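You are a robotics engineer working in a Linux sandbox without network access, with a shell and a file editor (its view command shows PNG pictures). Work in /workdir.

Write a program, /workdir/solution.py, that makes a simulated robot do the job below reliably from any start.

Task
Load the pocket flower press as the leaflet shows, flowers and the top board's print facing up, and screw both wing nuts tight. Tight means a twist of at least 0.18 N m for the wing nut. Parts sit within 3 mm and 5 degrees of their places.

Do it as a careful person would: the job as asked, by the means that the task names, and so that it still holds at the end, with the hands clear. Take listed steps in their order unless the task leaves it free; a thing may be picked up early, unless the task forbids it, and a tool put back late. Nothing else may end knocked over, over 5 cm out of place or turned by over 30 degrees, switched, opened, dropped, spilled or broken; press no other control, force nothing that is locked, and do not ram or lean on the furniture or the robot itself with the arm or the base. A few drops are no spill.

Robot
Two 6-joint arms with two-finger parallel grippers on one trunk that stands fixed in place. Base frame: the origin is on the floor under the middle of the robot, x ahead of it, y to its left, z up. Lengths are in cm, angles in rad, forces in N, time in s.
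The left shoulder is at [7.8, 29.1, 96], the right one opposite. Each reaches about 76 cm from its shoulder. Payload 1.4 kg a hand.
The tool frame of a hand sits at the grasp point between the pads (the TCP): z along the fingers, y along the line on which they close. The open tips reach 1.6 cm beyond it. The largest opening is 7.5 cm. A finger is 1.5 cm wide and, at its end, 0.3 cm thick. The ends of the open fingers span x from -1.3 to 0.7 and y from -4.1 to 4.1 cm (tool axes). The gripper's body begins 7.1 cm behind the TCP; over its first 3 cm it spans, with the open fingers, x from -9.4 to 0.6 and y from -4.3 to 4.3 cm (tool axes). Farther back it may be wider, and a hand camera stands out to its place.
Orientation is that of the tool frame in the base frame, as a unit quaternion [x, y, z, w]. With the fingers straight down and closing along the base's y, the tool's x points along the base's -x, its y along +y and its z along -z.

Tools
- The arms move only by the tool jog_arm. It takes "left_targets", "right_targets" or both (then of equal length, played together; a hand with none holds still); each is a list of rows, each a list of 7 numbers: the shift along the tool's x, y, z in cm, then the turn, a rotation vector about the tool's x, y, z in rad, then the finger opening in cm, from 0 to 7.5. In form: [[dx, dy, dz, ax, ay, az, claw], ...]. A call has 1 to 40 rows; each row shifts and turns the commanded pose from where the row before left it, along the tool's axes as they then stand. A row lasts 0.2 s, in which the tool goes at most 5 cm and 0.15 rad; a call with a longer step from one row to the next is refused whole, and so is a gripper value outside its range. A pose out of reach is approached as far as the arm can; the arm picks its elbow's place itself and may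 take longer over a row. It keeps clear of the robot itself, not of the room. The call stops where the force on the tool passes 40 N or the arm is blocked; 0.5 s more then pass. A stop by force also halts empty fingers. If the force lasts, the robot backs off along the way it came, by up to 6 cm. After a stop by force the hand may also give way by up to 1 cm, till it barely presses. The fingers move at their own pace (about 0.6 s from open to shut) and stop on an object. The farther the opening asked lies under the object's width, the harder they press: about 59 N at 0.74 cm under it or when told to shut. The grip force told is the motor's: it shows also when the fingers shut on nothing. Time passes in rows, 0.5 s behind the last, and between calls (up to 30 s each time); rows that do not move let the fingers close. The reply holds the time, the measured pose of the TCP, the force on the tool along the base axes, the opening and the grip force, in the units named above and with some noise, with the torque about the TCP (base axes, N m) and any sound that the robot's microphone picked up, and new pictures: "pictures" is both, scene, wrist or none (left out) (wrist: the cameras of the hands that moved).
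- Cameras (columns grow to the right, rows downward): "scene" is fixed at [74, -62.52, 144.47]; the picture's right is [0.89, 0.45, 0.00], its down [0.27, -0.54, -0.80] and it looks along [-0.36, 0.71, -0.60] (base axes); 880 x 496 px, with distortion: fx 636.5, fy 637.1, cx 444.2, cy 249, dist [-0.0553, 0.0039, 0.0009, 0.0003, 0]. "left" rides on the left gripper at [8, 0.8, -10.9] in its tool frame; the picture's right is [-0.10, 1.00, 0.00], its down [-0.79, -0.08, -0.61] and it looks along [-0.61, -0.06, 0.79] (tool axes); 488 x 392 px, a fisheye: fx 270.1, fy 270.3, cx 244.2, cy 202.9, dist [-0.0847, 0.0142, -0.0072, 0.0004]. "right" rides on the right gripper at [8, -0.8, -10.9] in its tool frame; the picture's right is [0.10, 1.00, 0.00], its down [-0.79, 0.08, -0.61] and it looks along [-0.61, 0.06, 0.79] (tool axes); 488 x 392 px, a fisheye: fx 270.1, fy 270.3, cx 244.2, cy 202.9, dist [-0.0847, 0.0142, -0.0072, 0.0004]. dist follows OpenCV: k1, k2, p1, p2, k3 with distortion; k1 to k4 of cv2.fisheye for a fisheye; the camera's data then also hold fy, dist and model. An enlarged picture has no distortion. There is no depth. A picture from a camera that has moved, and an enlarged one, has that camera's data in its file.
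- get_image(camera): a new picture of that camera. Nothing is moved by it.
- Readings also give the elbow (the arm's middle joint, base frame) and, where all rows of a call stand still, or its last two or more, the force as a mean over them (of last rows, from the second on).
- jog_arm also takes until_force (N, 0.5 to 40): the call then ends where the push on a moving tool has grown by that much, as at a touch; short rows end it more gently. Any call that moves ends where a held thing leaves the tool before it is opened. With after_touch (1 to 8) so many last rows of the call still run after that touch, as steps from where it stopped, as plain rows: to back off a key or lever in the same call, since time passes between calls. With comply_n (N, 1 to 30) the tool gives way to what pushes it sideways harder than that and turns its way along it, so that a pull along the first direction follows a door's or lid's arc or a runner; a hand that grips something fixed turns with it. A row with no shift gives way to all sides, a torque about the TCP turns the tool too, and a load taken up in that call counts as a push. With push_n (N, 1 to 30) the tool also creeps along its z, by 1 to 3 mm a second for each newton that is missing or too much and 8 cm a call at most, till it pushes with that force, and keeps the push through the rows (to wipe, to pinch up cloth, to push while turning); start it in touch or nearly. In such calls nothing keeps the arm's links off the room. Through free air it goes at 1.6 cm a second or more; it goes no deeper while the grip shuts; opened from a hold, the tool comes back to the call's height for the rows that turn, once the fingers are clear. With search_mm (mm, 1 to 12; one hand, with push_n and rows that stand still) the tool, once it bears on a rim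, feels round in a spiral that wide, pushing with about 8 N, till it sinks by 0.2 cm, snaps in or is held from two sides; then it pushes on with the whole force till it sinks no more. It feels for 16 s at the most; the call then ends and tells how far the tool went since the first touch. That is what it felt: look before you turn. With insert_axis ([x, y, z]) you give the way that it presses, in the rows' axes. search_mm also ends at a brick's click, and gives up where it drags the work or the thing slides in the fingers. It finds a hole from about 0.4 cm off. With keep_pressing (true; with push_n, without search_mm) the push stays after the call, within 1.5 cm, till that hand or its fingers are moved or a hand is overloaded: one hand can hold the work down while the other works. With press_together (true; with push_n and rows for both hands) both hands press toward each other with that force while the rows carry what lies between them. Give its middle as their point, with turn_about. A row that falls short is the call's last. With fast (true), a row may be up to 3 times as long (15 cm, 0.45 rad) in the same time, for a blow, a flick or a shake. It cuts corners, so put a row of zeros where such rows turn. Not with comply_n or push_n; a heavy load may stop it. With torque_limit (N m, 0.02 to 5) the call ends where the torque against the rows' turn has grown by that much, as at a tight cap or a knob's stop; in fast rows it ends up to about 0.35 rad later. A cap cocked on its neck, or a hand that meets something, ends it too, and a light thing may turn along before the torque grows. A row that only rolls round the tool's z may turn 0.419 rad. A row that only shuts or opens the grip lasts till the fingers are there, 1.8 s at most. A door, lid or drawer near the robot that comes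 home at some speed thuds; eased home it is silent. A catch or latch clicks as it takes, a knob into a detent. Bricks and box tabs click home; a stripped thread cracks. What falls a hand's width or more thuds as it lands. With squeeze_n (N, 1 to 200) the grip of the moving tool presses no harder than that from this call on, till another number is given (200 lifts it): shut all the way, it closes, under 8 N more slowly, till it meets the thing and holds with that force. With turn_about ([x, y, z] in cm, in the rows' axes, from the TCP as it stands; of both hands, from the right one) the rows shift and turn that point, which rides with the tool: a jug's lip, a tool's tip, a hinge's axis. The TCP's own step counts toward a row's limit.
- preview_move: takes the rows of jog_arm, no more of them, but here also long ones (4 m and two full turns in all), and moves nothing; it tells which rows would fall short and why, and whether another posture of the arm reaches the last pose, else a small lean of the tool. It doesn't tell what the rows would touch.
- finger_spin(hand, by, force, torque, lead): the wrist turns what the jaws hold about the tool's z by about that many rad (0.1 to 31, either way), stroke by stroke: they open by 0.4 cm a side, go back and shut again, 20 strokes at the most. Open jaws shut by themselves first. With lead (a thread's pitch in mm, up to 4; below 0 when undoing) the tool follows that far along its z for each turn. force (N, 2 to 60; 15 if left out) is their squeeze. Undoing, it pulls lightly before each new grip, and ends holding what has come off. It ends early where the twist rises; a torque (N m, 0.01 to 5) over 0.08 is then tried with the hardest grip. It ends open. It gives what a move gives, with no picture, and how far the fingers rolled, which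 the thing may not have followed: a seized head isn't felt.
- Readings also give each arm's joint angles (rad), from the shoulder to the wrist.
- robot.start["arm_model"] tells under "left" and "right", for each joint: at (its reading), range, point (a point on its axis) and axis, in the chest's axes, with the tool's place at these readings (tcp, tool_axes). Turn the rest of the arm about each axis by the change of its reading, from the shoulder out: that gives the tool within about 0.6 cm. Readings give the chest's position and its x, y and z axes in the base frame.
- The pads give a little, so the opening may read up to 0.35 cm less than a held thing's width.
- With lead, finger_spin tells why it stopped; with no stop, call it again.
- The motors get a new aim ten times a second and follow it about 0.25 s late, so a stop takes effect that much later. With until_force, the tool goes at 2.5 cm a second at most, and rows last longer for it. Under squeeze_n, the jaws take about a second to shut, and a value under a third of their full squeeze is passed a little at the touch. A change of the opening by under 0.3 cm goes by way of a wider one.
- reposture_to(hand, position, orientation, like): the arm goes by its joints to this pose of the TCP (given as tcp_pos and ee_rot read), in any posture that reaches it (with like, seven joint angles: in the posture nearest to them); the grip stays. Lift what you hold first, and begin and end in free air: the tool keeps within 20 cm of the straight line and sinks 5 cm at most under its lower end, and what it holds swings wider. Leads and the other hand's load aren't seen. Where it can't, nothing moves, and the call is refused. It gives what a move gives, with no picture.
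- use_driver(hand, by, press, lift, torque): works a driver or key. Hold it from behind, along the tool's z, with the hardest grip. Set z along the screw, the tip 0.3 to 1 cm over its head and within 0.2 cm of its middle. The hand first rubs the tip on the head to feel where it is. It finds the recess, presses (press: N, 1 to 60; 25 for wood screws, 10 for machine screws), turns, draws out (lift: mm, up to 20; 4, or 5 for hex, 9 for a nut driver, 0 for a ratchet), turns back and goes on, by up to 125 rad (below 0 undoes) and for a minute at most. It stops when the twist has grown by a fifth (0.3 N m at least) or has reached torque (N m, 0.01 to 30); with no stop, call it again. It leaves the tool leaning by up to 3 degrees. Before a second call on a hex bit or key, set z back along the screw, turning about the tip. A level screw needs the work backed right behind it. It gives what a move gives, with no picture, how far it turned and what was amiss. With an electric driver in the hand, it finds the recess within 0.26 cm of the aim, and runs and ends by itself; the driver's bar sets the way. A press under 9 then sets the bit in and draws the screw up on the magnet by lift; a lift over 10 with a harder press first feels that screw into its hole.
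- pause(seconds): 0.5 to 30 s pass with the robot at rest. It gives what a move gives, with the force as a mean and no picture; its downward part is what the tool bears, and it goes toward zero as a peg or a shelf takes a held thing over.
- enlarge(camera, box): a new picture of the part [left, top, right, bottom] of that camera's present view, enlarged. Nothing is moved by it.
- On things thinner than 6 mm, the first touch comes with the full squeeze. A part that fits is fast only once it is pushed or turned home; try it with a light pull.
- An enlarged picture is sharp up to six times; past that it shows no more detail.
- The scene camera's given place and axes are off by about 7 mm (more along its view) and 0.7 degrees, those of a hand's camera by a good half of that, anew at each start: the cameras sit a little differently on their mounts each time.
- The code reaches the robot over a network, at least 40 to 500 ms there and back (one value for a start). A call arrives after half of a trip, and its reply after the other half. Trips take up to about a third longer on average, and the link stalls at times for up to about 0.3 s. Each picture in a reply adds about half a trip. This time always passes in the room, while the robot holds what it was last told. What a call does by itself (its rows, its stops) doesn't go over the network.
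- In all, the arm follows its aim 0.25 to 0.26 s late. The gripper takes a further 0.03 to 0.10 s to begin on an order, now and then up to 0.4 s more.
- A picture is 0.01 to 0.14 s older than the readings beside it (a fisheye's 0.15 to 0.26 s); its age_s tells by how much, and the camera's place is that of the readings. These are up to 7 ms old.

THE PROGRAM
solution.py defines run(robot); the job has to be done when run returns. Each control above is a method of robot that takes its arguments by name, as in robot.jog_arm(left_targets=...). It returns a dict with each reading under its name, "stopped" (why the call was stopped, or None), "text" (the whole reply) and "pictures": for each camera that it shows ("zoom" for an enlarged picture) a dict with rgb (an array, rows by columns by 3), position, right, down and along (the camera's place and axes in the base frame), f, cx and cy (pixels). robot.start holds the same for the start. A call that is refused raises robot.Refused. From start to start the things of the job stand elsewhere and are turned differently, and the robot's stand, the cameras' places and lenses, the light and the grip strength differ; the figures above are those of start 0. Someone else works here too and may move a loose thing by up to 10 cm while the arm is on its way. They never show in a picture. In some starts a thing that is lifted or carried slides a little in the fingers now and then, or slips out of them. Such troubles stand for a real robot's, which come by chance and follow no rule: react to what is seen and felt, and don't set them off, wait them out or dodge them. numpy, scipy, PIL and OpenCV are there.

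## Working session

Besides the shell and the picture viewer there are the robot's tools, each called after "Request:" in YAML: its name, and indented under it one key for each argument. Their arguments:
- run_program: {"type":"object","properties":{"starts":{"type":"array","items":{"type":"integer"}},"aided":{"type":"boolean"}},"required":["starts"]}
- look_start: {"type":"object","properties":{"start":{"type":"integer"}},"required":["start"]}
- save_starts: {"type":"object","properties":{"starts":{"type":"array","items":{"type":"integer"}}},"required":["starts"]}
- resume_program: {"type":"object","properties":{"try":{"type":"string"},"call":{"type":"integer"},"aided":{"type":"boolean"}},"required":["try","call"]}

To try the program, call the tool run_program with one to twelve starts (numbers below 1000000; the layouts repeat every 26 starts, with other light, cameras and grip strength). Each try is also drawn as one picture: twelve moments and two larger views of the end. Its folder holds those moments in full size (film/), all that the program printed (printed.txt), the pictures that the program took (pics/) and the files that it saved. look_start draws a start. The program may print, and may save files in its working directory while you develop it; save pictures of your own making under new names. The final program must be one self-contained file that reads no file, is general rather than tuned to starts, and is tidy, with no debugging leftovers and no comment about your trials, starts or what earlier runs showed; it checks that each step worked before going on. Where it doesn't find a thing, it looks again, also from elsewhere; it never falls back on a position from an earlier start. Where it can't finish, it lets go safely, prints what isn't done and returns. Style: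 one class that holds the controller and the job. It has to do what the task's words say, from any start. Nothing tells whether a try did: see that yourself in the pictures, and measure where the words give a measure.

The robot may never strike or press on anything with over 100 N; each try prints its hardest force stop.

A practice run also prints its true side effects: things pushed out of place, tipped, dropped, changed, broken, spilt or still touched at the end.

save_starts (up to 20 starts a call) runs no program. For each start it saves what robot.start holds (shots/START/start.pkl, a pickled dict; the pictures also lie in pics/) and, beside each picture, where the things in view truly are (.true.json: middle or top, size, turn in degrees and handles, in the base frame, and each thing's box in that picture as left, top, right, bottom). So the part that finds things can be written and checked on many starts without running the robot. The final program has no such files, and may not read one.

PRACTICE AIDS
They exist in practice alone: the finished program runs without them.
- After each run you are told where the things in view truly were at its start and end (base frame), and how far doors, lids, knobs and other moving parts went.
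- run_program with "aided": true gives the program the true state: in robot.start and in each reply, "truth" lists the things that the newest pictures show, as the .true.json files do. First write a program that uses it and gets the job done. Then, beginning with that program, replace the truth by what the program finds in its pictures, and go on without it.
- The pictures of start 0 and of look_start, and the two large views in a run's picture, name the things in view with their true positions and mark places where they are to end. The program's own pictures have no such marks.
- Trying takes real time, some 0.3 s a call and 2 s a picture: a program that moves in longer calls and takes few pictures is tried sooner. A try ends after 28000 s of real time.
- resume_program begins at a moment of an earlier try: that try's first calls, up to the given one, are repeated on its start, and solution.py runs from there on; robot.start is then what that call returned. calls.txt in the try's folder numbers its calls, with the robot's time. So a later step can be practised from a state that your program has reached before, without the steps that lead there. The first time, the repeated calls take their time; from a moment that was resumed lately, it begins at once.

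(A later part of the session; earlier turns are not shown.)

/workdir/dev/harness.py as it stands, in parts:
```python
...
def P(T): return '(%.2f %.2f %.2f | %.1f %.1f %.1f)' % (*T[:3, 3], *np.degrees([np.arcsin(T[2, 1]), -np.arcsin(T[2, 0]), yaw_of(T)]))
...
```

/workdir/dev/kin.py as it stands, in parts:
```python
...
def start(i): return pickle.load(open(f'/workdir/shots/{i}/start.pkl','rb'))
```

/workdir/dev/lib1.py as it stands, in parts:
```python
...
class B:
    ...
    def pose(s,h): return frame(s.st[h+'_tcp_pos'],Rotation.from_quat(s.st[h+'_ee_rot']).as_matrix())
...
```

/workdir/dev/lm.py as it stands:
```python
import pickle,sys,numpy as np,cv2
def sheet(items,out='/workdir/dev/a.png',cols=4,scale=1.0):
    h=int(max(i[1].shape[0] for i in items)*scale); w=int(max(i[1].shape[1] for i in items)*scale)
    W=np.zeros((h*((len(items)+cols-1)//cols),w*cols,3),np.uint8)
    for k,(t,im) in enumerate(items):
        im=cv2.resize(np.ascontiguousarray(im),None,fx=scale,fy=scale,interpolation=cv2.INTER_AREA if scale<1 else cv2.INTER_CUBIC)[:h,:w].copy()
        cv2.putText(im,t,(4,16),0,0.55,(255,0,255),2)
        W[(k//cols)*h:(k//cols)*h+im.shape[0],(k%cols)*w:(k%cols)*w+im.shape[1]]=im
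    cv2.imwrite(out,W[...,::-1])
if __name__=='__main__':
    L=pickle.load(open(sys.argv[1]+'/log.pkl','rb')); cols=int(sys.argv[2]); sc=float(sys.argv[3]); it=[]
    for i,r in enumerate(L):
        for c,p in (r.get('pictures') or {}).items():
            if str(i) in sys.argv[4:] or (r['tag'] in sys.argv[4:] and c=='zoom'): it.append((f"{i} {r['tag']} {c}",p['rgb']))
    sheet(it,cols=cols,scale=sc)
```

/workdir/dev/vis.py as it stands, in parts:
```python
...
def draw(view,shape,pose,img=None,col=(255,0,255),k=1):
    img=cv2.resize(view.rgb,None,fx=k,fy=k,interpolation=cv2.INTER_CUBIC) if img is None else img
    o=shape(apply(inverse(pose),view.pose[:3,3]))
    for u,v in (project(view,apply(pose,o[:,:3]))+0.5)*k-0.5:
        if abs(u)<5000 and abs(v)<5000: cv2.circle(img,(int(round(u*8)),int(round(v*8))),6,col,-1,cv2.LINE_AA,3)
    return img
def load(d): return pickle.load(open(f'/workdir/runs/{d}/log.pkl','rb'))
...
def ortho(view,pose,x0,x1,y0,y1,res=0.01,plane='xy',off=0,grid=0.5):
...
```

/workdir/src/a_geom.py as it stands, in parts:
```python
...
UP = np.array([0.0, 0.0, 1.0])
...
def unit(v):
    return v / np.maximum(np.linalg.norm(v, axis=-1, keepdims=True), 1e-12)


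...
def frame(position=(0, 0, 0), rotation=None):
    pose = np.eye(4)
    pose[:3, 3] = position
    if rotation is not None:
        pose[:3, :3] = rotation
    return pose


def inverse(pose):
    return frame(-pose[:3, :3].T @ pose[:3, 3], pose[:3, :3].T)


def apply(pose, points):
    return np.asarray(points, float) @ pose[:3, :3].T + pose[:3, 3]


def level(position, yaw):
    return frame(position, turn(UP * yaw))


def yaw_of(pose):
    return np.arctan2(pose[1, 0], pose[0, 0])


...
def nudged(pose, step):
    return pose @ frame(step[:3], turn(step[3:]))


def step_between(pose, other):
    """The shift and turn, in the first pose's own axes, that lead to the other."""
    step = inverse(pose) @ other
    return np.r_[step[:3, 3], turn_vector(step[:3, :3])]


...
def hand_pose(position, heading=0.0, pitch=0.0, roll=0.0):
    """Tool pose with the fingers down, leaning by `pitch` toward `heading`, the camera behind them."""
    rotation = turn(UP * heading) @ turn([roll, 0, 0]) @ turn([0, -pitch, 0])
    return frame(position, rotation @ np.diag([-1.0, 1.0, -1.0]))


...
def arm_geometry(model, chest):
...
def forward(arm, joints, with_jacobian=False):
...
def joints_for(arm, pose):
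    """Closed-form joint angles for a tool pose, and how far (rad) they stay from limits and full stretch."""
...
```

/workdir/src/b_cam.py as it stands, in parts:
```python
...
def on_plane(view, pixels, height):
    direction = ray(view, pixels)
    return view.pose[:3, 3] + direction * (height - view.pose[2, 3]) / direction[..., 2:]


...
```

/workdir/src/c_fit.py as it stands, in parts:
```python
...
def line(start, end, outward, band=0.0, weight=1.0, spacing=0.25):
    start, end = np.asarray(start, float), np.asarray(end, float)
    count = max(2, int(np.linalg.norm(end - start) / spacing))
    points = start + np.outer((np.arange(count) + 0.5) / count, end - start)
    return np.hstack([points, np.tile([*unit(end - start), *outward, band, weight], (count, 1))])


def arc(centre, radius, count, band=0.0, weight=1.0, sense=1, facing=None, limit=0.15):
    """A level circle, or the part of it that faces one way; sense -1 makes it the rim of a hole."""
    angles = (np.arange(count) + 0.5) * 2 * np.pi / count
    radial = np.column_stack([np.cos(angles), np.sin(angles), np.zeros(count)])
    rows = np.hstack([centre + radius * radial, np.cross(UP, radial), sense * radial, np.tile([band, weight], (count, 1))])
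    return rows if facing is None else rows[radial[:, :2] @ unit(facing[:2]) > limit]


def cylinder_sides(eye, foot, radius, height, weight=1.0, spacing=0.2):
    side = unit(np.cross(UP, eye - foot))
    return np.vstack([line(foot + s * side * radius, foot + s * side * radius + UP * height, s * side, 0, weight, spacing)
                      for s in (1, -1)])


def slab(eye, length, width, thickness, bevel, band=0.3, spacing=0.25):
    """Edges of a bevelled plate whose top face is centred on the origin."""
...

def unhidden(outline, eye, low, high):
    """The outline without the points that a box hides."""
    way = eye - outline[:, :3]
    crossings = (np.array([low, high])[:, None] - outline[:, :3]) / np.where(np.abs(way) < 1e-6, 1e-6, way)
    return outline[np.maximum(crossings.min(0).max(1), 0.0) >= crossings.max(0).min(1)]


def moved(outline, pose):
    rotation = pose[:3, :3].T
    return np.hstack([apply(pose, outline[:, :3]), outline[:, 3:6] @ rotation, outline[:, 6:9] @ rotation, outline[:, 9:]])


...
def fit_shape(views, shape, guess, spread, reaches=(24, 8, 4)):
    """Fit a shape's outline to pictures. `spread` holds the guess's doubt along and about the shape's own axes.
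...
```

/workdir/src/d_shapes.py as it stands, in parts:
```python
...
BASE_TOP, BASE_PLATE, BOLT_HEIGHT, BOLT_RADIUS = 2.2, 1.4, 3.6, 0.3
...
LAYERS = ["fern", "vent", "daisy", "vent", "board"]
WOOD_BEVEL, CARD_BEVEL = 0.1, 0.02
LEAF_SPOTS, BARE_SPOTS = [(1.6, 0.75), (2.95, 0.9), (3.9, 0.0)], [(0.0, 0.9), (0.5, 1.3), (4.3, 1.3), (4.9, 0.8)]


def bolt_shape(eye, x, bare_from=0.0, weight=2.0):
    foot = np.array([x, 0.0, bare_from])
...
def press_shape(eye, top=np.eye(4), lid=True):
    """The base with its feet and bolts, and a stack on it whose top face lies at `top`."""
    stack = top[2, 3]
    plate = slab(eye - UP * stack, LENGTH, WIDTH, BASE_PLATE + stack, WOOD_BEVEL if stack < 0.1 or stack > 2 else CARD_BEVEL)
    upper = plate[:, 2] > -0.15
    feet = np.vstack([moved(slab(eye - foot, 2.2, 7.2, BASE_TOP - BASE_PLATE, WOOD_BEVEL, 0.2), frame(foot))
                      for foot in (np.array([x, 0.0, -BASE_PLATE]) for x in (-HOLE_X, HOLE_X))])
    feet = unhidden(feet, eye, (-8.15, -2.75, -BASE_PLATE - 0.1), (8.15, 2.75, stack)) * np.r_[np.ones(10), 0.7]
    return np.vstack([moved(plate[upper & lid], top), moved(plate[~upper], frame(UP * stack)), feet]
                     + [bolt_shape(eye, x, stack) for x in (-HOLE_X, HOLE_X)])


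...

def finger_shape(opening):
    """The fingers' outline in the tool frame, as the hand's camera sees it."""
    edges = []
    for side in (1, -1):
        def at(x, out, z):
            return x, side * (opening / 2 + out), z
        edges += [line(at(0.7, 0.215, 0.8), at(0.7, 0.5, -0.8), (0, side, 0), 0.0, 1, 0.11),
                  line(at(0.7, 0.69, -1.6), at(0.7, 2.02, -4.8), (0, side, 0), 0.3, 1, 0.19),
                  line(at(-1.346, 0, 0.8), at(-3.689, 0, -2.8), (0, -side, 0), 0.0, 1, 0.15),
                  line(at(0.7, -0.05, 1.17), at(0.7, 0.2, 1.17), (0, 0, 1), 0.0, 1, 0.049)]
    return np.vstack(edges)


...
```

View /workdir/dev/a.png

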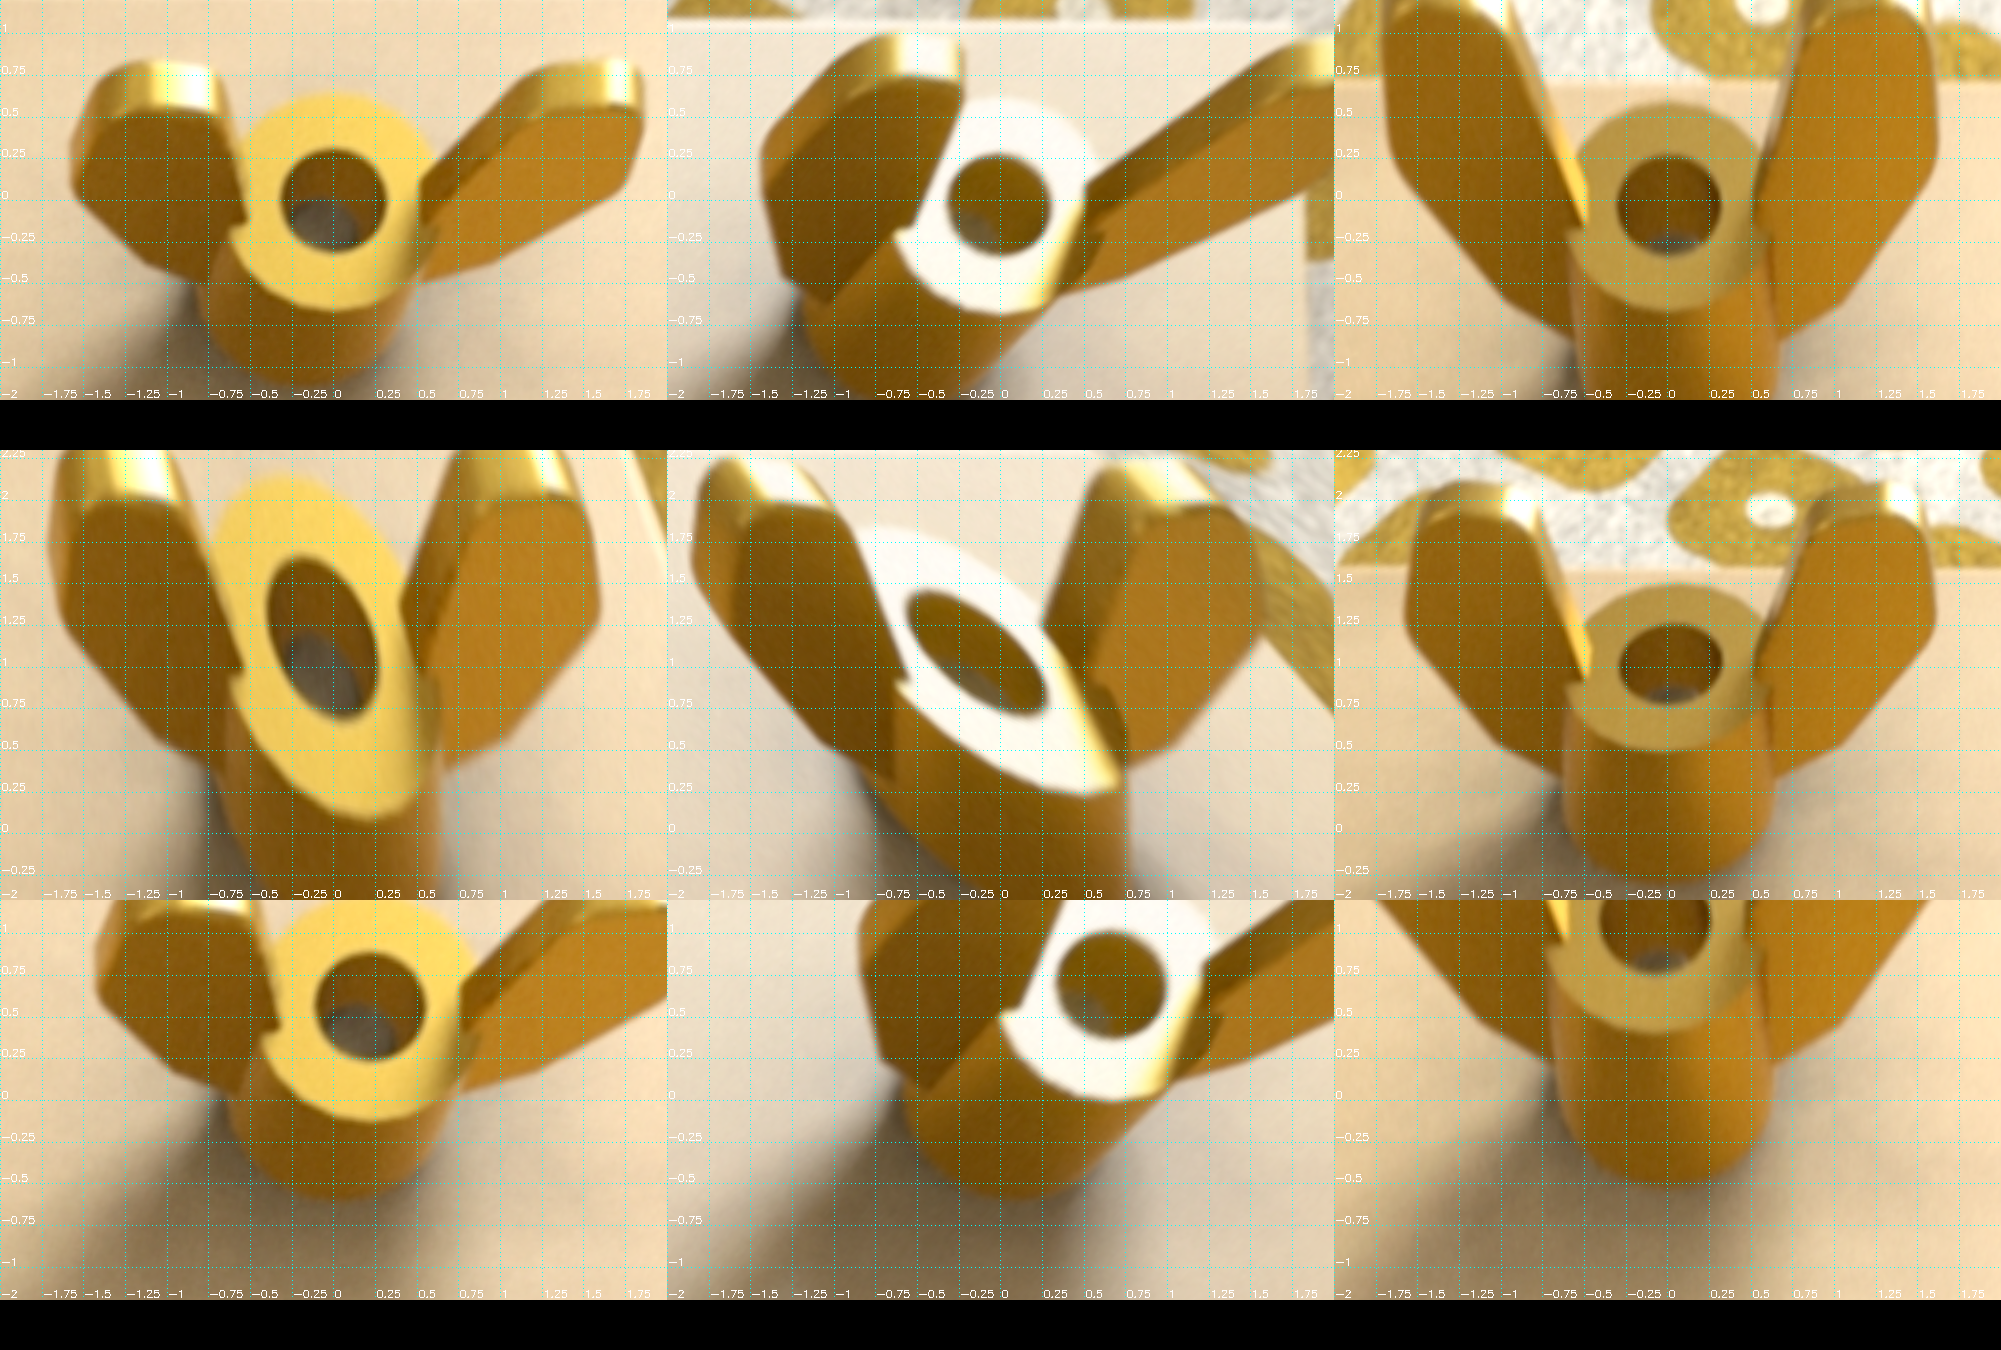

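```bash
cd /workdir/dev; cat > t33.py <<'E'
from vis import *
B,V=pickle.load(open('../runs/015_start2/v.pkl','rb'))
def board(eye): return slab(eye,11,8.4,.8,.1)
def wash(eye): return np.vstack([arc(UP*0,1.1,40),arc(UP*0,.35,16,sense=-1)])
def bore(eye): return arc(UP*0,.33,16,sense=-1)
it=[]
for v in V[1::2]:
    f=fit_shape([v],board,B,[.5,.5,.5,.01,.01,.03],(24,8,4)); print('board',step_between(B,f.pose),f.quality)
    im=draw(v,board,f.pose,k=1.3)
    for x in(-2.8,2.8):
        g=fit_shape([v],wash,f.pose@frame((x,-2.2,1.4)),[.3,.3,.3,.001,.001,.001],(12,4,4)); print('   w',step_between(f.pose,g.pose),g.quality); draw(v,wash,g.pose,im,k=1.3)
        g=fit_shape([v],bore,f.pose@frame((x,2.2,.9)),[.2,.2,.001,.001,.001,.001],(8,4,4)); print('   n',step_between(f.pose,g.pose),g.quality); draw(v,bore,g.pose,im,k=1.3)
    it.append(('',im))
sheet(it,cols=3)
E
python t33.py
```

```text
board [-0.17 -0.27 -0.39 -0.02 -0.    0.  ] 0.7068115642599797
   w [-2.81 -2.21  1.44 -0.    0.   -0.  ] 0.9237591836169864
   n [-2.83  2.13  0.9  -0.   -0.    0.  ] 0.8997987119897606
   w [ 2.8  -2.19  1.4  -0.   -0.    0.  ] 0.9262396355778625
   n [ 2.77  2.12  0.9  -0.    0.    0.  ] 0.8777006865772721
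board [ 0.1  -0.07 -0.38 -0.02  0.    0.  ] 0.6457101881926316
   w [-2.79 -2.18  1.4  -0.    0.    0.  ] 0.9341259845063564
   n [-2.86  2.1   0.9  -0.    0.    0.  ] 0.7945541998789601
   w [ 2.79 -2.21  1.41 -0.   -0.   -0.  ] 0.9360115391492524
   n [ 2.76  2.07  0.9  -0.    0.    0.  ] 0.6856456858567258
board [-0.13  0.11 -0.65 -0.02 -0.   -0.  ] 0.6196803662089823
   w [-2.66 -2.34  1.59  0.    0.   -0.  ] 0.9226481047670949
   n [-2.7   2.14  0.9  -0.   -0.    0.  ] 0.8770173684178397
   w [ 2.94 -2.27  1.51  0.    0.   -0.  ] 0.9285739809518382
   n [ 2.94  2.12  0.9  -0.   -0.    0.  ] 0.8258325726698159
```

View /workdir/dev/a.png

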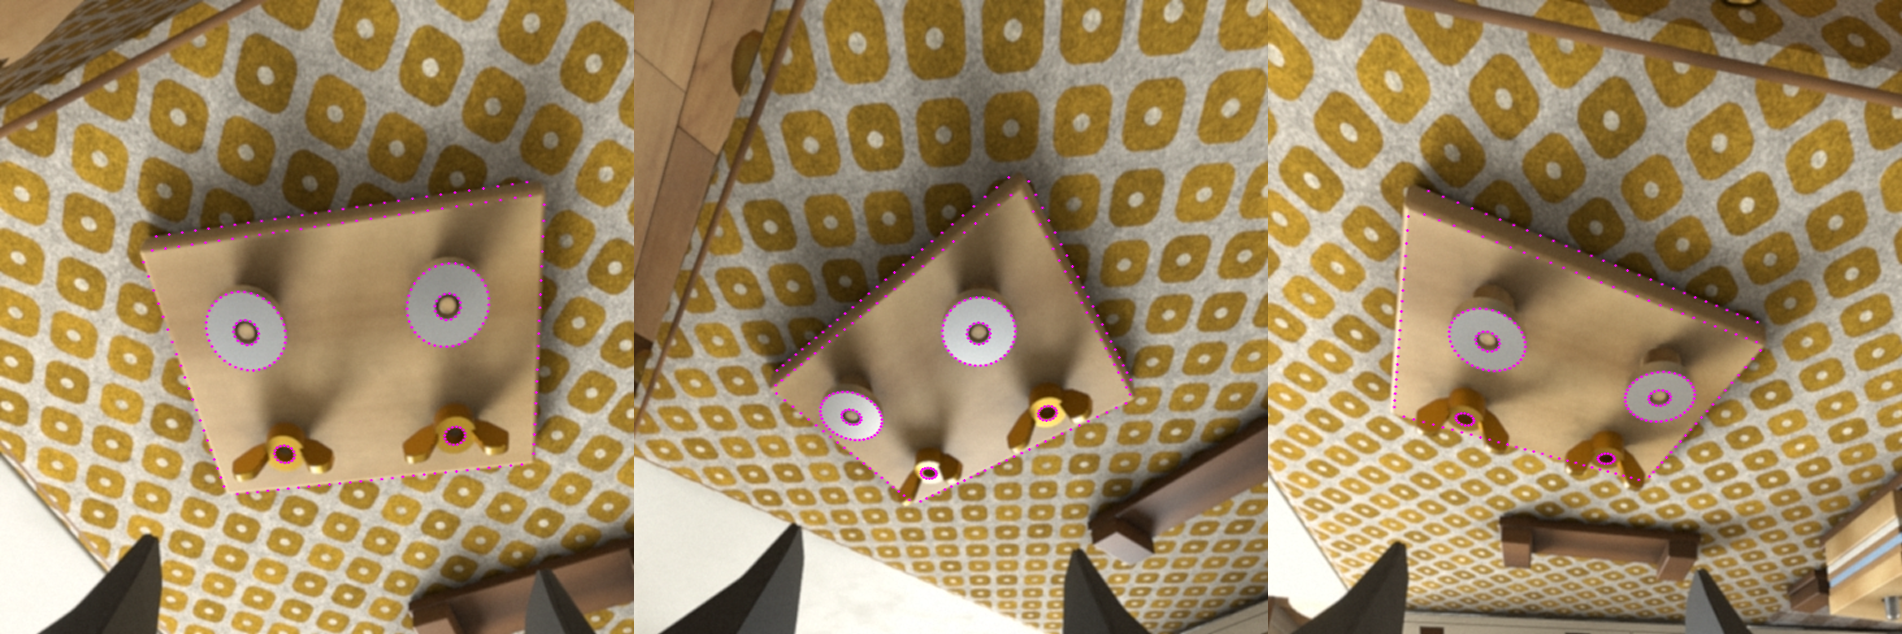

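```bash
cd /workdir/dev; cat > t34.py <<'E'
from vis import *
exec(open('../src/g_core.py').read())
B,V=pickle.load(open('../runs/015_start2/v.pkl','rb')); L=load('015_start2'); st=L['points']['right'][1]; arm=st['right']
print('zoom',arm.zoom,st['left'].zoom,'mount',step_between(arm.given_mount,arm.mount)*[1,1,1,57,57,57], 'left off',np.degrees(st['left'].offsets))
def pegs(eye): return np.vstack([slab(eye,11,8.4,.8,.1)]+[arc(np.array([x,-2.2,1.4]),r,n,0,1.5,sense=s) for x in(-2.8,2.8) for r,n,s in((1.1,40,1),(.35,16,-1))])
def equations(fit, noise):
    weights = np.sqrt(fit.near * fit.outline[:, 10]) / noise
    basis, triangle = np.linalg.qr(fit.slopes * weights[:, None])
    return triangle, basis.T @ (fit.miss * weights)
S=[]
for f in L['fits'][-8:]:
    v=f.view; S.append((0,v,f.fit)); print(np.round(v.joints,2),step_between(st['press'],f.fit.pose)*[10,10,10,57,57,57],round(f.fit.quality,2))
for v in V[1::2]:
    f=fit_shape([v],pegs,B,[.5,.5,.5,.02,.02,.03],(24,8,4)); S.append((1,v,f)); print(np.round(v.joints,2),step_between(B,f.pose)*[10,10,10,57,57,57],round(f.quality,2))
fing=[f for f in L['fits'] if 'fingers' in f.who][0].fit
def solve(S,free_z=False):
    T=[st['press'],B]; terms=[]
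    for k,view,fit in S:
        triangle, miss = equations(fit, 1.5)
        pose, jacobian = forward(arm, view.joints + arm.offsets, True)
        jacobian[:3] += np.cross(jacobian[3:].T, fit.pose[:3, 3] - pose[:3, 3]).T
        wobble = triangle[:, :6] @ np.kron(np.eye(2), fit.pose[:3, :3].T) @ jacobian * 0.001
        terms.append((k,triangle,miss,np.linalg.inv(np.linalg.cholesky(np.eye(7) + wobble @ wobble.T)),view,inverse(view.pose)@fit.pose,np.log(view.focal[0]/view.given_focal[0])))
    prior = np.r_[[0.03] * 5, 0.06, 0.4, 0.4, 0.6, [0.007] * 3, 0.015, 1,1,.1,1,1,.1]
    ft,fm=equations(fing,1.0)
    def res(x):
        mount=nudged(arm.given_mount,x[6:12]); P=[T[k]@level([x[13+3*k],x[14+3*k],0],x[15+3*k]) for k in(0,1)]
        parts=[x/prior,ft@np.r_[step_between(fing.pose,inverse(mount)),x[12]]-fm]
        for k,tr,mi,wh,view,rel,z in terms:
            parts.append(wh@(tr@np.r_[step_between(rel,inverse(forward(arm,view.joints+x[:6])@mount)@P[k]),x[12]-z]-mi))
        return np.concatenate(parts)
    r=least_squares(res,np.zeros(19),x_scale=prior,loss='soft_l1',f_scale=2.0); x=r.x
    sd=np.sqrt(np.diag(np.linalg.inv(r.jac.T@r.jac)))
    print('off',np.degrees(x[:6]),'mount',x[6:12]*[1,1,1,57,57,57],'zoom%%%.2f'%(100*x[12]),x[13:],'\n sd',np.degrees(sd[:6]),sd[6:12]*[1,1,1,57,57,57],100*sd[12],'\n misfit',np.sqrt(np.mean(r.fun[26:].reshape(-1,7)**2,1)))
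solve(S[:8]); solve(S); solve(S[8:])
E
python t34.py
```

```text
zoom 0.9813670046249449 0.9951700319123307 mount [ 0.54  0.67  0.43 -0.1   0.37 -0.02] left off [-0.08  0.02  0.1  -0.12 -0.46  0.65]
[0.78 0.94 0.65 1.35 1.57 0.  ] [ 0.5  -1.17  0.22  0.07 -0.02  0.02] 0.71
[ 0.78  0.29  1.73  0.62  1.57 -0.  ] [ 0.11  0.79 -1.37  0.05  0.11 -0.13] 0.72
[ 0.84  0.72  1.18  0.96  1.56 -0.84] [ 0.37  0.45 -0.38  0.17 -0.14  0.07] 0.73
[ 0.63  0.98  0.76  1.2   1.19 -0.47] [-1.06 -0.1  -0.13  0.13  0.2   0.14] 0.67
[0.91 1.05 0.67 1.22 1.86 0.17] [0.47 0.61 1.56 0.13 0.03 0.03] 0.75
[0.74 0.95 0.72 1.3  1.59 0.66] [-0.96 -0.17 -0.15  0.04  0.04  0.01] 0.73
[0.87 0.8  0.97 1.12 1.77 0.35] [ 0.08  0.22  0.56  0.17 -0.    0.  ] 0.73
[0.78 0.93 0.85 1.1  1.58 0.01] [-0.    0.06  0.1   0.11  0.1  -0.01] 0.7
[ 0.33  0.96  0.77  1.2   1.57 -0.  ] [-1.75 -2.85 -3.68 -1.37 -0.08  0.23] 0.84
[0.37 0.72 1.33 0.69 1.8  0.5 ] [ 0.95 -0.74 -3.81 -1.25  0.34 -0.03] 0.82
[ 0.23  0.58  1.61  0.43  1.25 -0.51] [ 0.01 -0.24 -4.96 -1.43  0.19  0.05] 0.78
off [-0.09  0.67 -0.48  0.61 -0.03 -0.11] mount [ 0.53  0.66  0.43 -0.12  0.37 -0.02] zoom%-1.91 [-0.03 -0.03  0.    0.    0.    0.  ] 
 sd [0.92 0.23 0.39 0.26 0.18 0.42] [0.06 0.04 0.09 0.15 0.23 0.14] 0.5968570832064763 
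 misfit [0.95 1.39 1.05 1.17 1.14 0.7  0.5  0.45]
off [-0.17  0.18  0.23 -0.18 -0.22 -0.39] mount [ 0.55  0.71  0.26  0.06  0.3  -0.01] zoom%-0.69 [-0.03  0.17  0.    0.03  0.24  0.01] 
 sd [0.71 0.2  0.33 0.22 0.17 0.37] [0.06 0.03 0.07 0.13 0.23 0.14] 0.41233097878014147 
 misfit [0.87 1.33 1.39 1.55 1.58 0.99 1.07 1.09 2.56 1.94 2.1 ]
off [-0.19 -0.39  0.72 -0.82 -0.4  -0.43] mount [ 0.56  0.68  0.26 -0.07  0.27 -0.02] zoom%-0.62 [ 0.   -0.    0.    0.    0.27  0.01] 
 sd [0.92 0.26 0.43 0.25 0.26 0.49] [0.07 0.04 0.08 0.16 0.27 0.14] 0.5378431804789098 
 misfit [1.04 0.76 0.24]
```

```bash
cd /workdir; python - <<'E'
s=open('src/c_fit.py').read()
old=s[s.index('def unhidden'):s.index('def moved')]
new='''def prism(corners, low, high, axes=(0, 1, 2)):
    """Planes (outward normal, offset) of a convex anticlockwise polygon drawn out along the third of `axes`."""
    corners = np.asarray(corners, float)
    normals = unit(np.roll(corners, -1, 0) - corners)[:, ::-1] * [1, -1]
    planes = np.vstack([np.column_stack([normals, np.zeros(len(corners)), np.sum(normals * corners, 1)]),
                        (0, 0, 1, high), (0, 0, -1, -low)])
    return planes[:, [*np.argsort(axes), 3]]


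def unhidden(outline, eye, *bodies):
    """The outline without the points that convex bodies hide."""
    for planes in bodies:
        rate = (eye - outline[:, :3]) @ planes[:, :3].T
        crossings = (planes[:, 3] - outline[:, :3] @ planes[:, :3].T) / np.where(np.abs(rate) < 1e-9, 1e-9, rate)
        enters, leaves = np.where(rate < -1e-9, crossings, 0.0).max(1), np.where(rate < -1e-9, 1.0, crossings).min(1)
        outline = outline[np.maximum(enters, 0.0) >= leaves]
    return outline


'''
s=s.replace(old,new); open('src/c_fit.py','w').write(s)
s=open('src/d_shapes.py').read()
s=s.replace('''    feet = unhidden(feet, eye, (-8.15, -2.75, -BASE_PLATE - 0.1), (8.15, 2.75, stack)) * np.r_[np.ones(10), 0.7]
''','''    body = prism([(-8.15, -2.75), (8.15, -2.75), (8.15, 2.75), (-8.15, 2.75)], -BASE_PLATE - 0.1, stack)
    feet = unhidden(feet, eye, body) * np.r_[np.ones(10), 0.7]
''')
s=s.replace('''def finger_shape''','''def ring_edges(eye, radius, bore, height):
    return np.vstack([arc(np.zeros(3), radius, 36), arc(np.zeros(3), bore, 16, 0, 1.5, sense=-1),
                      arc(-UP * height, radius, 36, 0, 0.5, facing=eye, limit=0.3)])


def washer_shape(eye):
    return ring_edges(eye, WASHER_RADIUS, 0.35, WASHER)


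def nut_shape(eye):
    """A wing nut; its origin is the middle of the hub's top, its x along the wings."""
    edges = [ring_edges(eye, HUB_RADIUS, 0.33, HUB), cylinder_sides(eye, -UP * HUB, HUB_RADIUS, HUB, 0.7, 0.12)]
    angles = np.arange(12) * np.pi / 6
    bodies = [prism((HUB_RADIUS - 0.02) * np.column_stack([np.cos(angles), np.sin(angles)]), 0.02 - HUB, -0.02)]
    near = np.copysign(WING_HALF, eye[1])
    for corners in (WING, WING[::-1] * [-1, 1]):
        planes = prism(corners, -WING_HALF, WING_HALF, (0, 2, 1))
        bodies.append(planes - [0, 0, 0, 0.02])
        for a, b, plane in zip(corners, np.roll(corners, -1, 0), planes):
            lit = plane[:3] @ eye > plane[3]
            edges += [line((a[0], y, a[1]), (b[0], y, b[1]), plane[:3], 0, weight, 0.11)
                      for y, weight in ([(near, 0.5), (-near, 1.0)] if lit else [(near, 1.0)])]
    return unhidden(np.vstack(edges), eye, *bodies)


def finger_shape''')
s=s.replace('WOOD_BEVEL, CARD_BEVEL = 0.1, 0.02\n','''WOOD_BEVEL, CARD_BEVEL = 0.1, 0.02
WASHER, WASHER_RADIUS = 0.4, 1.1
HUB, HUB_RADIUS, WING_HALF = 0.8, 0.68, 0.18
WING = np.array([(0.67, -0.59), (1.09, -0.36), (1.68, 0.31), (1.61, 0.88), (1.4, 1.09), (1.03, 1.03), (0.88, 0.88), (0.52, 0.0)])
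''')
open('src/d_shapes.py','w').write(s)
E
cd dev; cat > t35.py <<'E'
from vis import *
B,V=pickle.load(open('../runs/015_start2/v.pkl','rb'))
it=[];it2=[];it3=[]
for v,px in zip(V[2::2],((283,241),(253,248),(268,251))):
    g=level(on_plane(v,np.array(px),77.2),yaw_of(B))
    f=fit_shape([v],nut_shape,g,[.1,.1,.2,.02,.02,.05],(8,4,4)); print(step_between(B,f.pose),f.quality)
    u,w=px; it.append(('',draw(v,nut_shape,f.pose,k=3)[w*3-300:w*3+300,u*3-333:u*3+333]))
    it2.append(('',ortho(v,f.pose,-2,2,-1,1.4,0.006,'xz',-0.18,0.25)))
sheet(it+it2,cols=3)
E
python t35.py
```

```text
[2.66 2.07 0.15 0.   0.01 0.  ] 0.7417077896436585
[ 2.93  2.2   0.28 -0.02 -0.01  0.02] 0.7076835200213485
[ 2.81  2.25  0.2  -0.02 -0.   -0.01] 0.7847468003964482
```

View /workdir/dev/a.png

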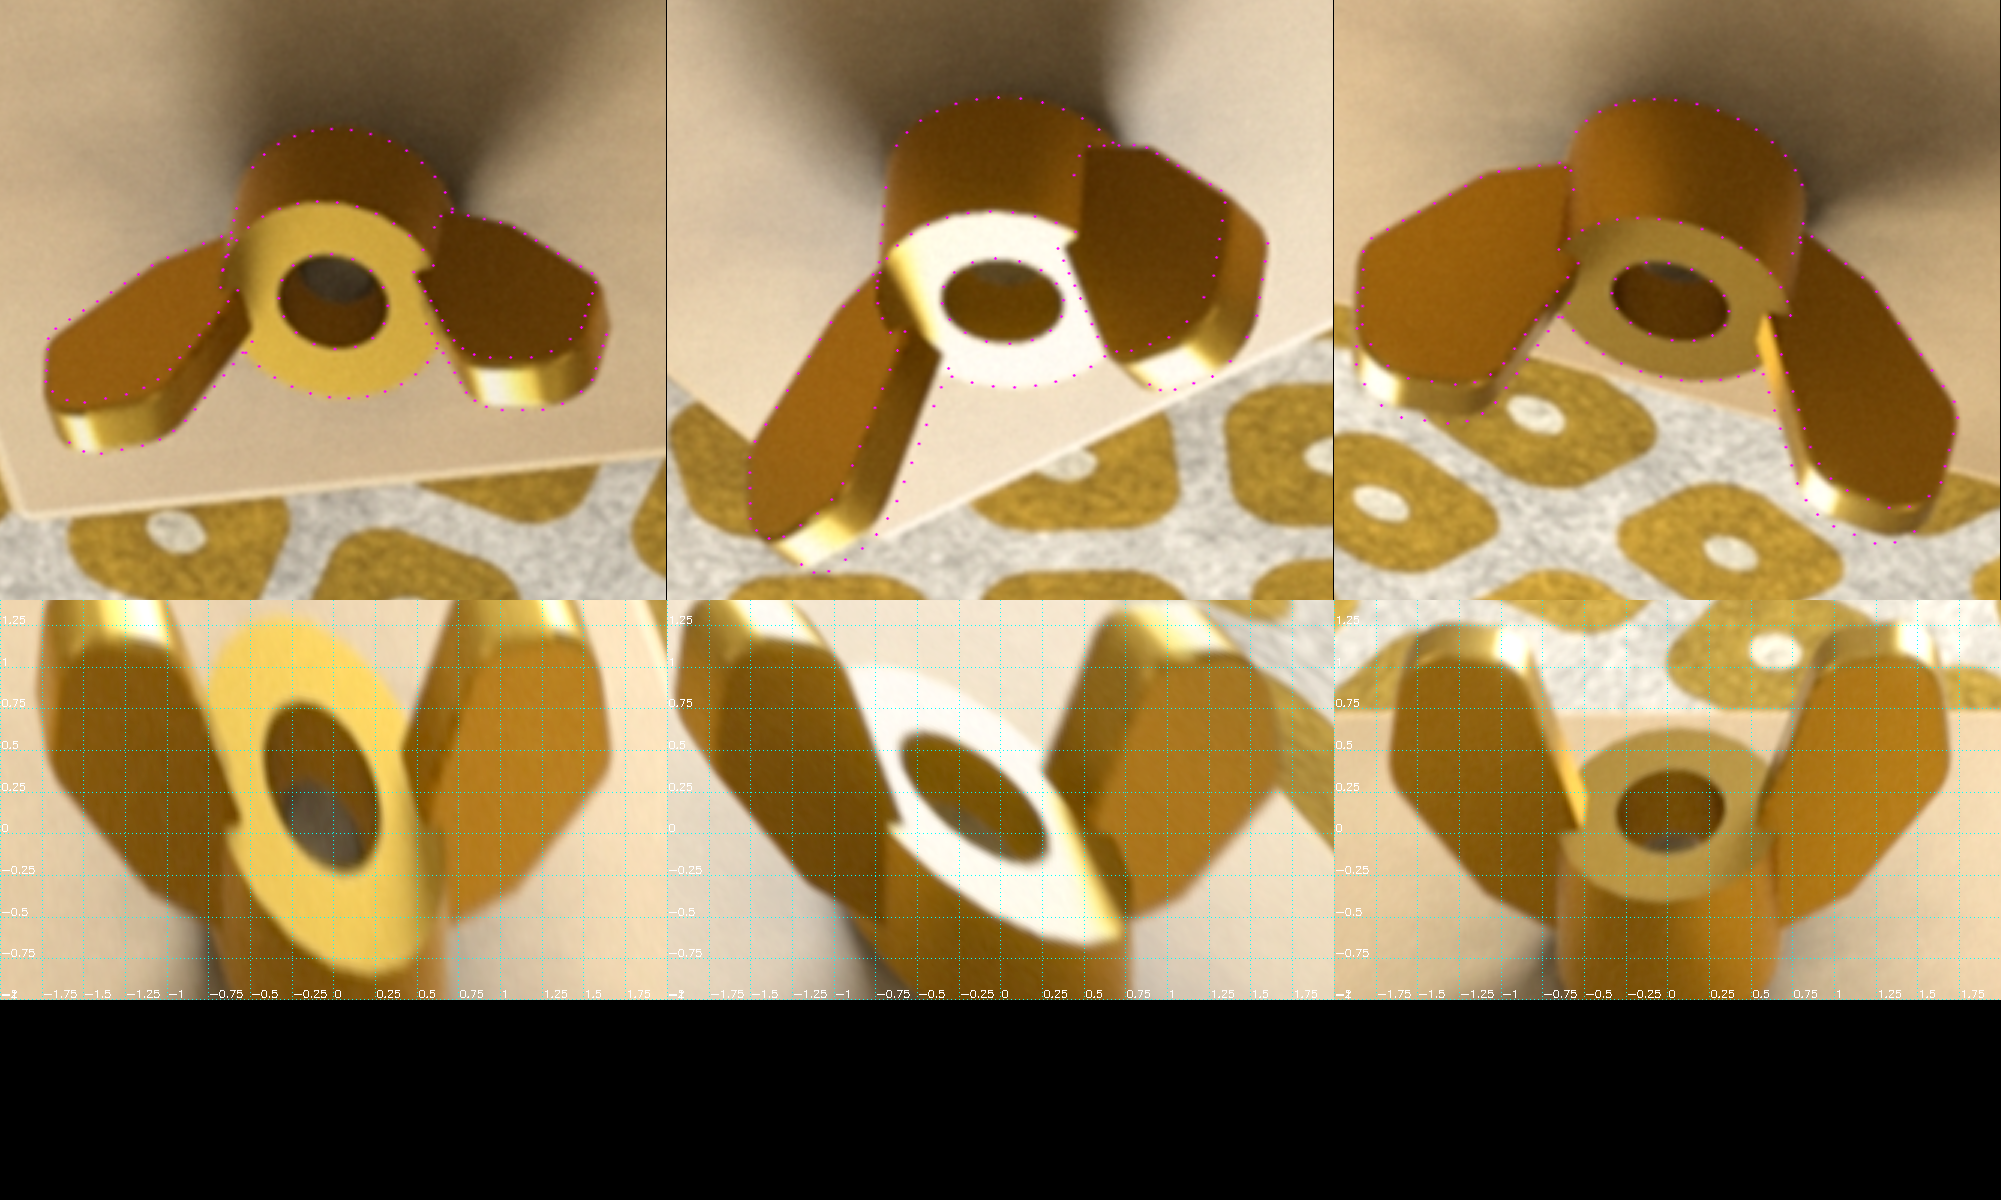

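```bash
cd /workdir/dev; cat > t36.py <<'E'
import vis
from vis import *
B,V=pickle.load(open('../runs/015_start2/v.pkl','rb'))
vis.WING_HALF=.15
S=[]
for v,px in zip(V[2::2],((283,241),(253,248),(268,251))):
    S.append([v,fit_shape([v],nut_shape,level(on_plane(v,np.array(px),77.2),yaw_of(B)),[.1,.1,.2,.02,.02,.05],(8,4,4)).pose])
for v in V[1::2]:
    S.append([v,fit_shape([v],nut_shape,B@frame((-2.9,2.1,.4)),[.2,.2,.2,.02,.02,.05],(12,4,4)).pose])
def setp(p):
    vis.WING=p[4:].reshape(-1,2); vis.HUB,vis.HUB_RADIUS,vis.WING_HALF=p[:3]
def q(upd=False):
    t=[]
    for s in S:
        f=fit_shape([s[0]],nut_shape,s[1],[.1,.1,.2,.02,.02,.05],(4,)); t.append(f.quality)
        if upd: s[1]=f.pose
    return np.array(t)
p=np.r_[HUB,HUB_RADIUS,.15,0,WING.ravel()]; setp(p); best=q(True).sum(); print(q())
for step in(.03,.03,.015,.015,.01,.01):
    for i in range(len(p)):
        if i==3: continue
        for d in(step,-step):
            c=p.copy(); c[i]+=d; setp(c); r=q().sum()
            if r>best: best,p=r,c; break
    setp(p); best=q(True).sum()
print(q(),p); print([step_between(B,s[1]) for s in S])
E
time python t36.py
```

```text
[0.83 0.8  0.83 0.85 0.8  0.83]
[0.89 0.85 0.89 0.89 0.83 0.85] [ 0.79  0.68  0.14  0.    0.62 -0.65  1.11 -0.37  1.69  0.31  1.63  0.91  1.4   1.07  1.08  1.02  0.88  0.91  0.55  0.01]
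[array([ 2.65,  2.03,  0.23, -0.03,  0.01,  0.01]), array([ 2.94,  2.21,  0.27, -0.02,  0.  , -0.  ]), array([ 2.8 ,  2.33,  0.13, -0.02,  0.  , -0.  ]), array([-3.02,  2.11,  0.05, -0.02,  0.02,  0.02]), array([-2.56,  2.48, -0.07, -0.01,  0.01, -0.  ]), array([-2.99,  2.69, -0.15, -0.03,  0.02,  0.03])]
real	0m6.284s
user	0m6.839s
sys	0m0.116s
```

```bash
cd /workdir; python - <<'E'
s=open('src/d_shapes.py').read()
import re
s=re.sub(r'HUB, HUB_RADIUS, WING_HALF = .*\n','HUB, HUB_RADIUS, WING_HALF = 0.8, 0.68, 0.14\n',s)
s=re.sub(r'WING = np.array.*\n','WING = np.array([(0.62, -0.65), (1.1, -0.37), (1.69, 0.31), (1.63, 0.9), (1.4, 1.07), (1.08, 1.02), (0.88, 0.9), (0.55, 0.0)])\n',s)
open('src/d_shapes.py','w').write(s)
E
cd dev; cat > t37.py <<'E'
from vis import *
from kin import start
s=start(0); A=arm_geometry(s['arm_model']['right'],np.array(s['chest position'])); hub=A.points[0]*[1,1,0]
def m(d,h,p,z=82.4):
    T=hand_pose((0,0,0),np.radians(h),np.radians(p)); T[:3,3]=hub+[d,0,z]-apply(T,(.1,0,1.15)); return joints_for(A,T)[1]
for lim in(0.1,0.35):
  print('margin',lim,'half range by pitch',list(range(0,56,5)))
  for d in(38,42,46,48,50,52,54,56,58,60,64):
    print(d,[max([h for h in range(0,116,2) if all(m(d,k,p)>lim for k in (0,h/2,h))],default=-1) for p in range(0,56,5)])
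E
python t37.py
```

```text
margin 0.1 half range by pitch [0, 5, 10, 15, 20, 25, 30, 35, 40, 45, 50, 55]
38 [114, 114, 112, 110, 108, 104, 102, 98, 94, 92, 88, 84]
42 [114, 114, 112, 110, 108, 104, 102, 100, 96, 92, 90, 86]
46 [114, 114, 112, 110, 108, 106, 102, 100, 96, 94, 90, 88]
48 [-1, 114, 112, 110, 108, 104, 100, 96, 92, 90, 88, 86]
50 [-1, -1, 112, 110, 100, 96, 92, 90, 88, 86, 84, 84]
52 [-1, -1, -1, 70, 78, 80, 82, 82, 82, 82, 80, 80]
54 [-1, -1, -1, -1, 52, 64, 70, 72, 74, 74, 74, 74]
56 [-1, -1, -1, -1, -1, 44, 56, 62, 66, 68, 70, 70]
58 [-1, -1, -1, -1, -1, 8, 40, 52, 58, 62, 64, 66]
60 [-1, -1, -1, -1, -1, -1, 16, 38, 48, 54, 58, 60]
64 [-1, -1, -1, -1, -1, -1, -1, -1, 18, 34, 42, 48]
margin 0.35 half range by pitch [0, 5, 10, 15, 20, 25, 30, 35, 40, 45, 50, 55]
38 [104, 102, 98, 96, 94, 92, 88, 86, 84, 80, 78, 76]
42 [104, 100, 98, 96, 94, 92, 90, 86, 84, 82, 80, 78]
46 [-1, 100, 98, 96, 94, 92, 90, 88, 86, 82, 80, 78]
48 [-1, -1, 94, 90, 88, 86, 86, 84, 84, 82, 80, 80]
50 [-1, -1, -1, 74, 78, 80, 80, 80, 80, 80, 78, 78]
52 [-1, -1, -1, -1, 56, 66, 72, 74, 74, 76, 76, 76]
54 [-1, -1, -1, -1, 10, 48, 58, 64, 66, 68, 70, 70]
56 [-1, -1, -1, -1, -1, 18, 44, 52, 58, 62, 64, 66]
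58 [-1, -1, -1, -1, -1, -1, 20, 40, 50, 54, 58, 60]
60 [-1, -1, -1, -1, -1, -1, -1, 22, 38, 46, 52, 56]
64 [-1, -1, -1, -1, -1, -1, -1, -1, -1, 22, 34, 42]
```

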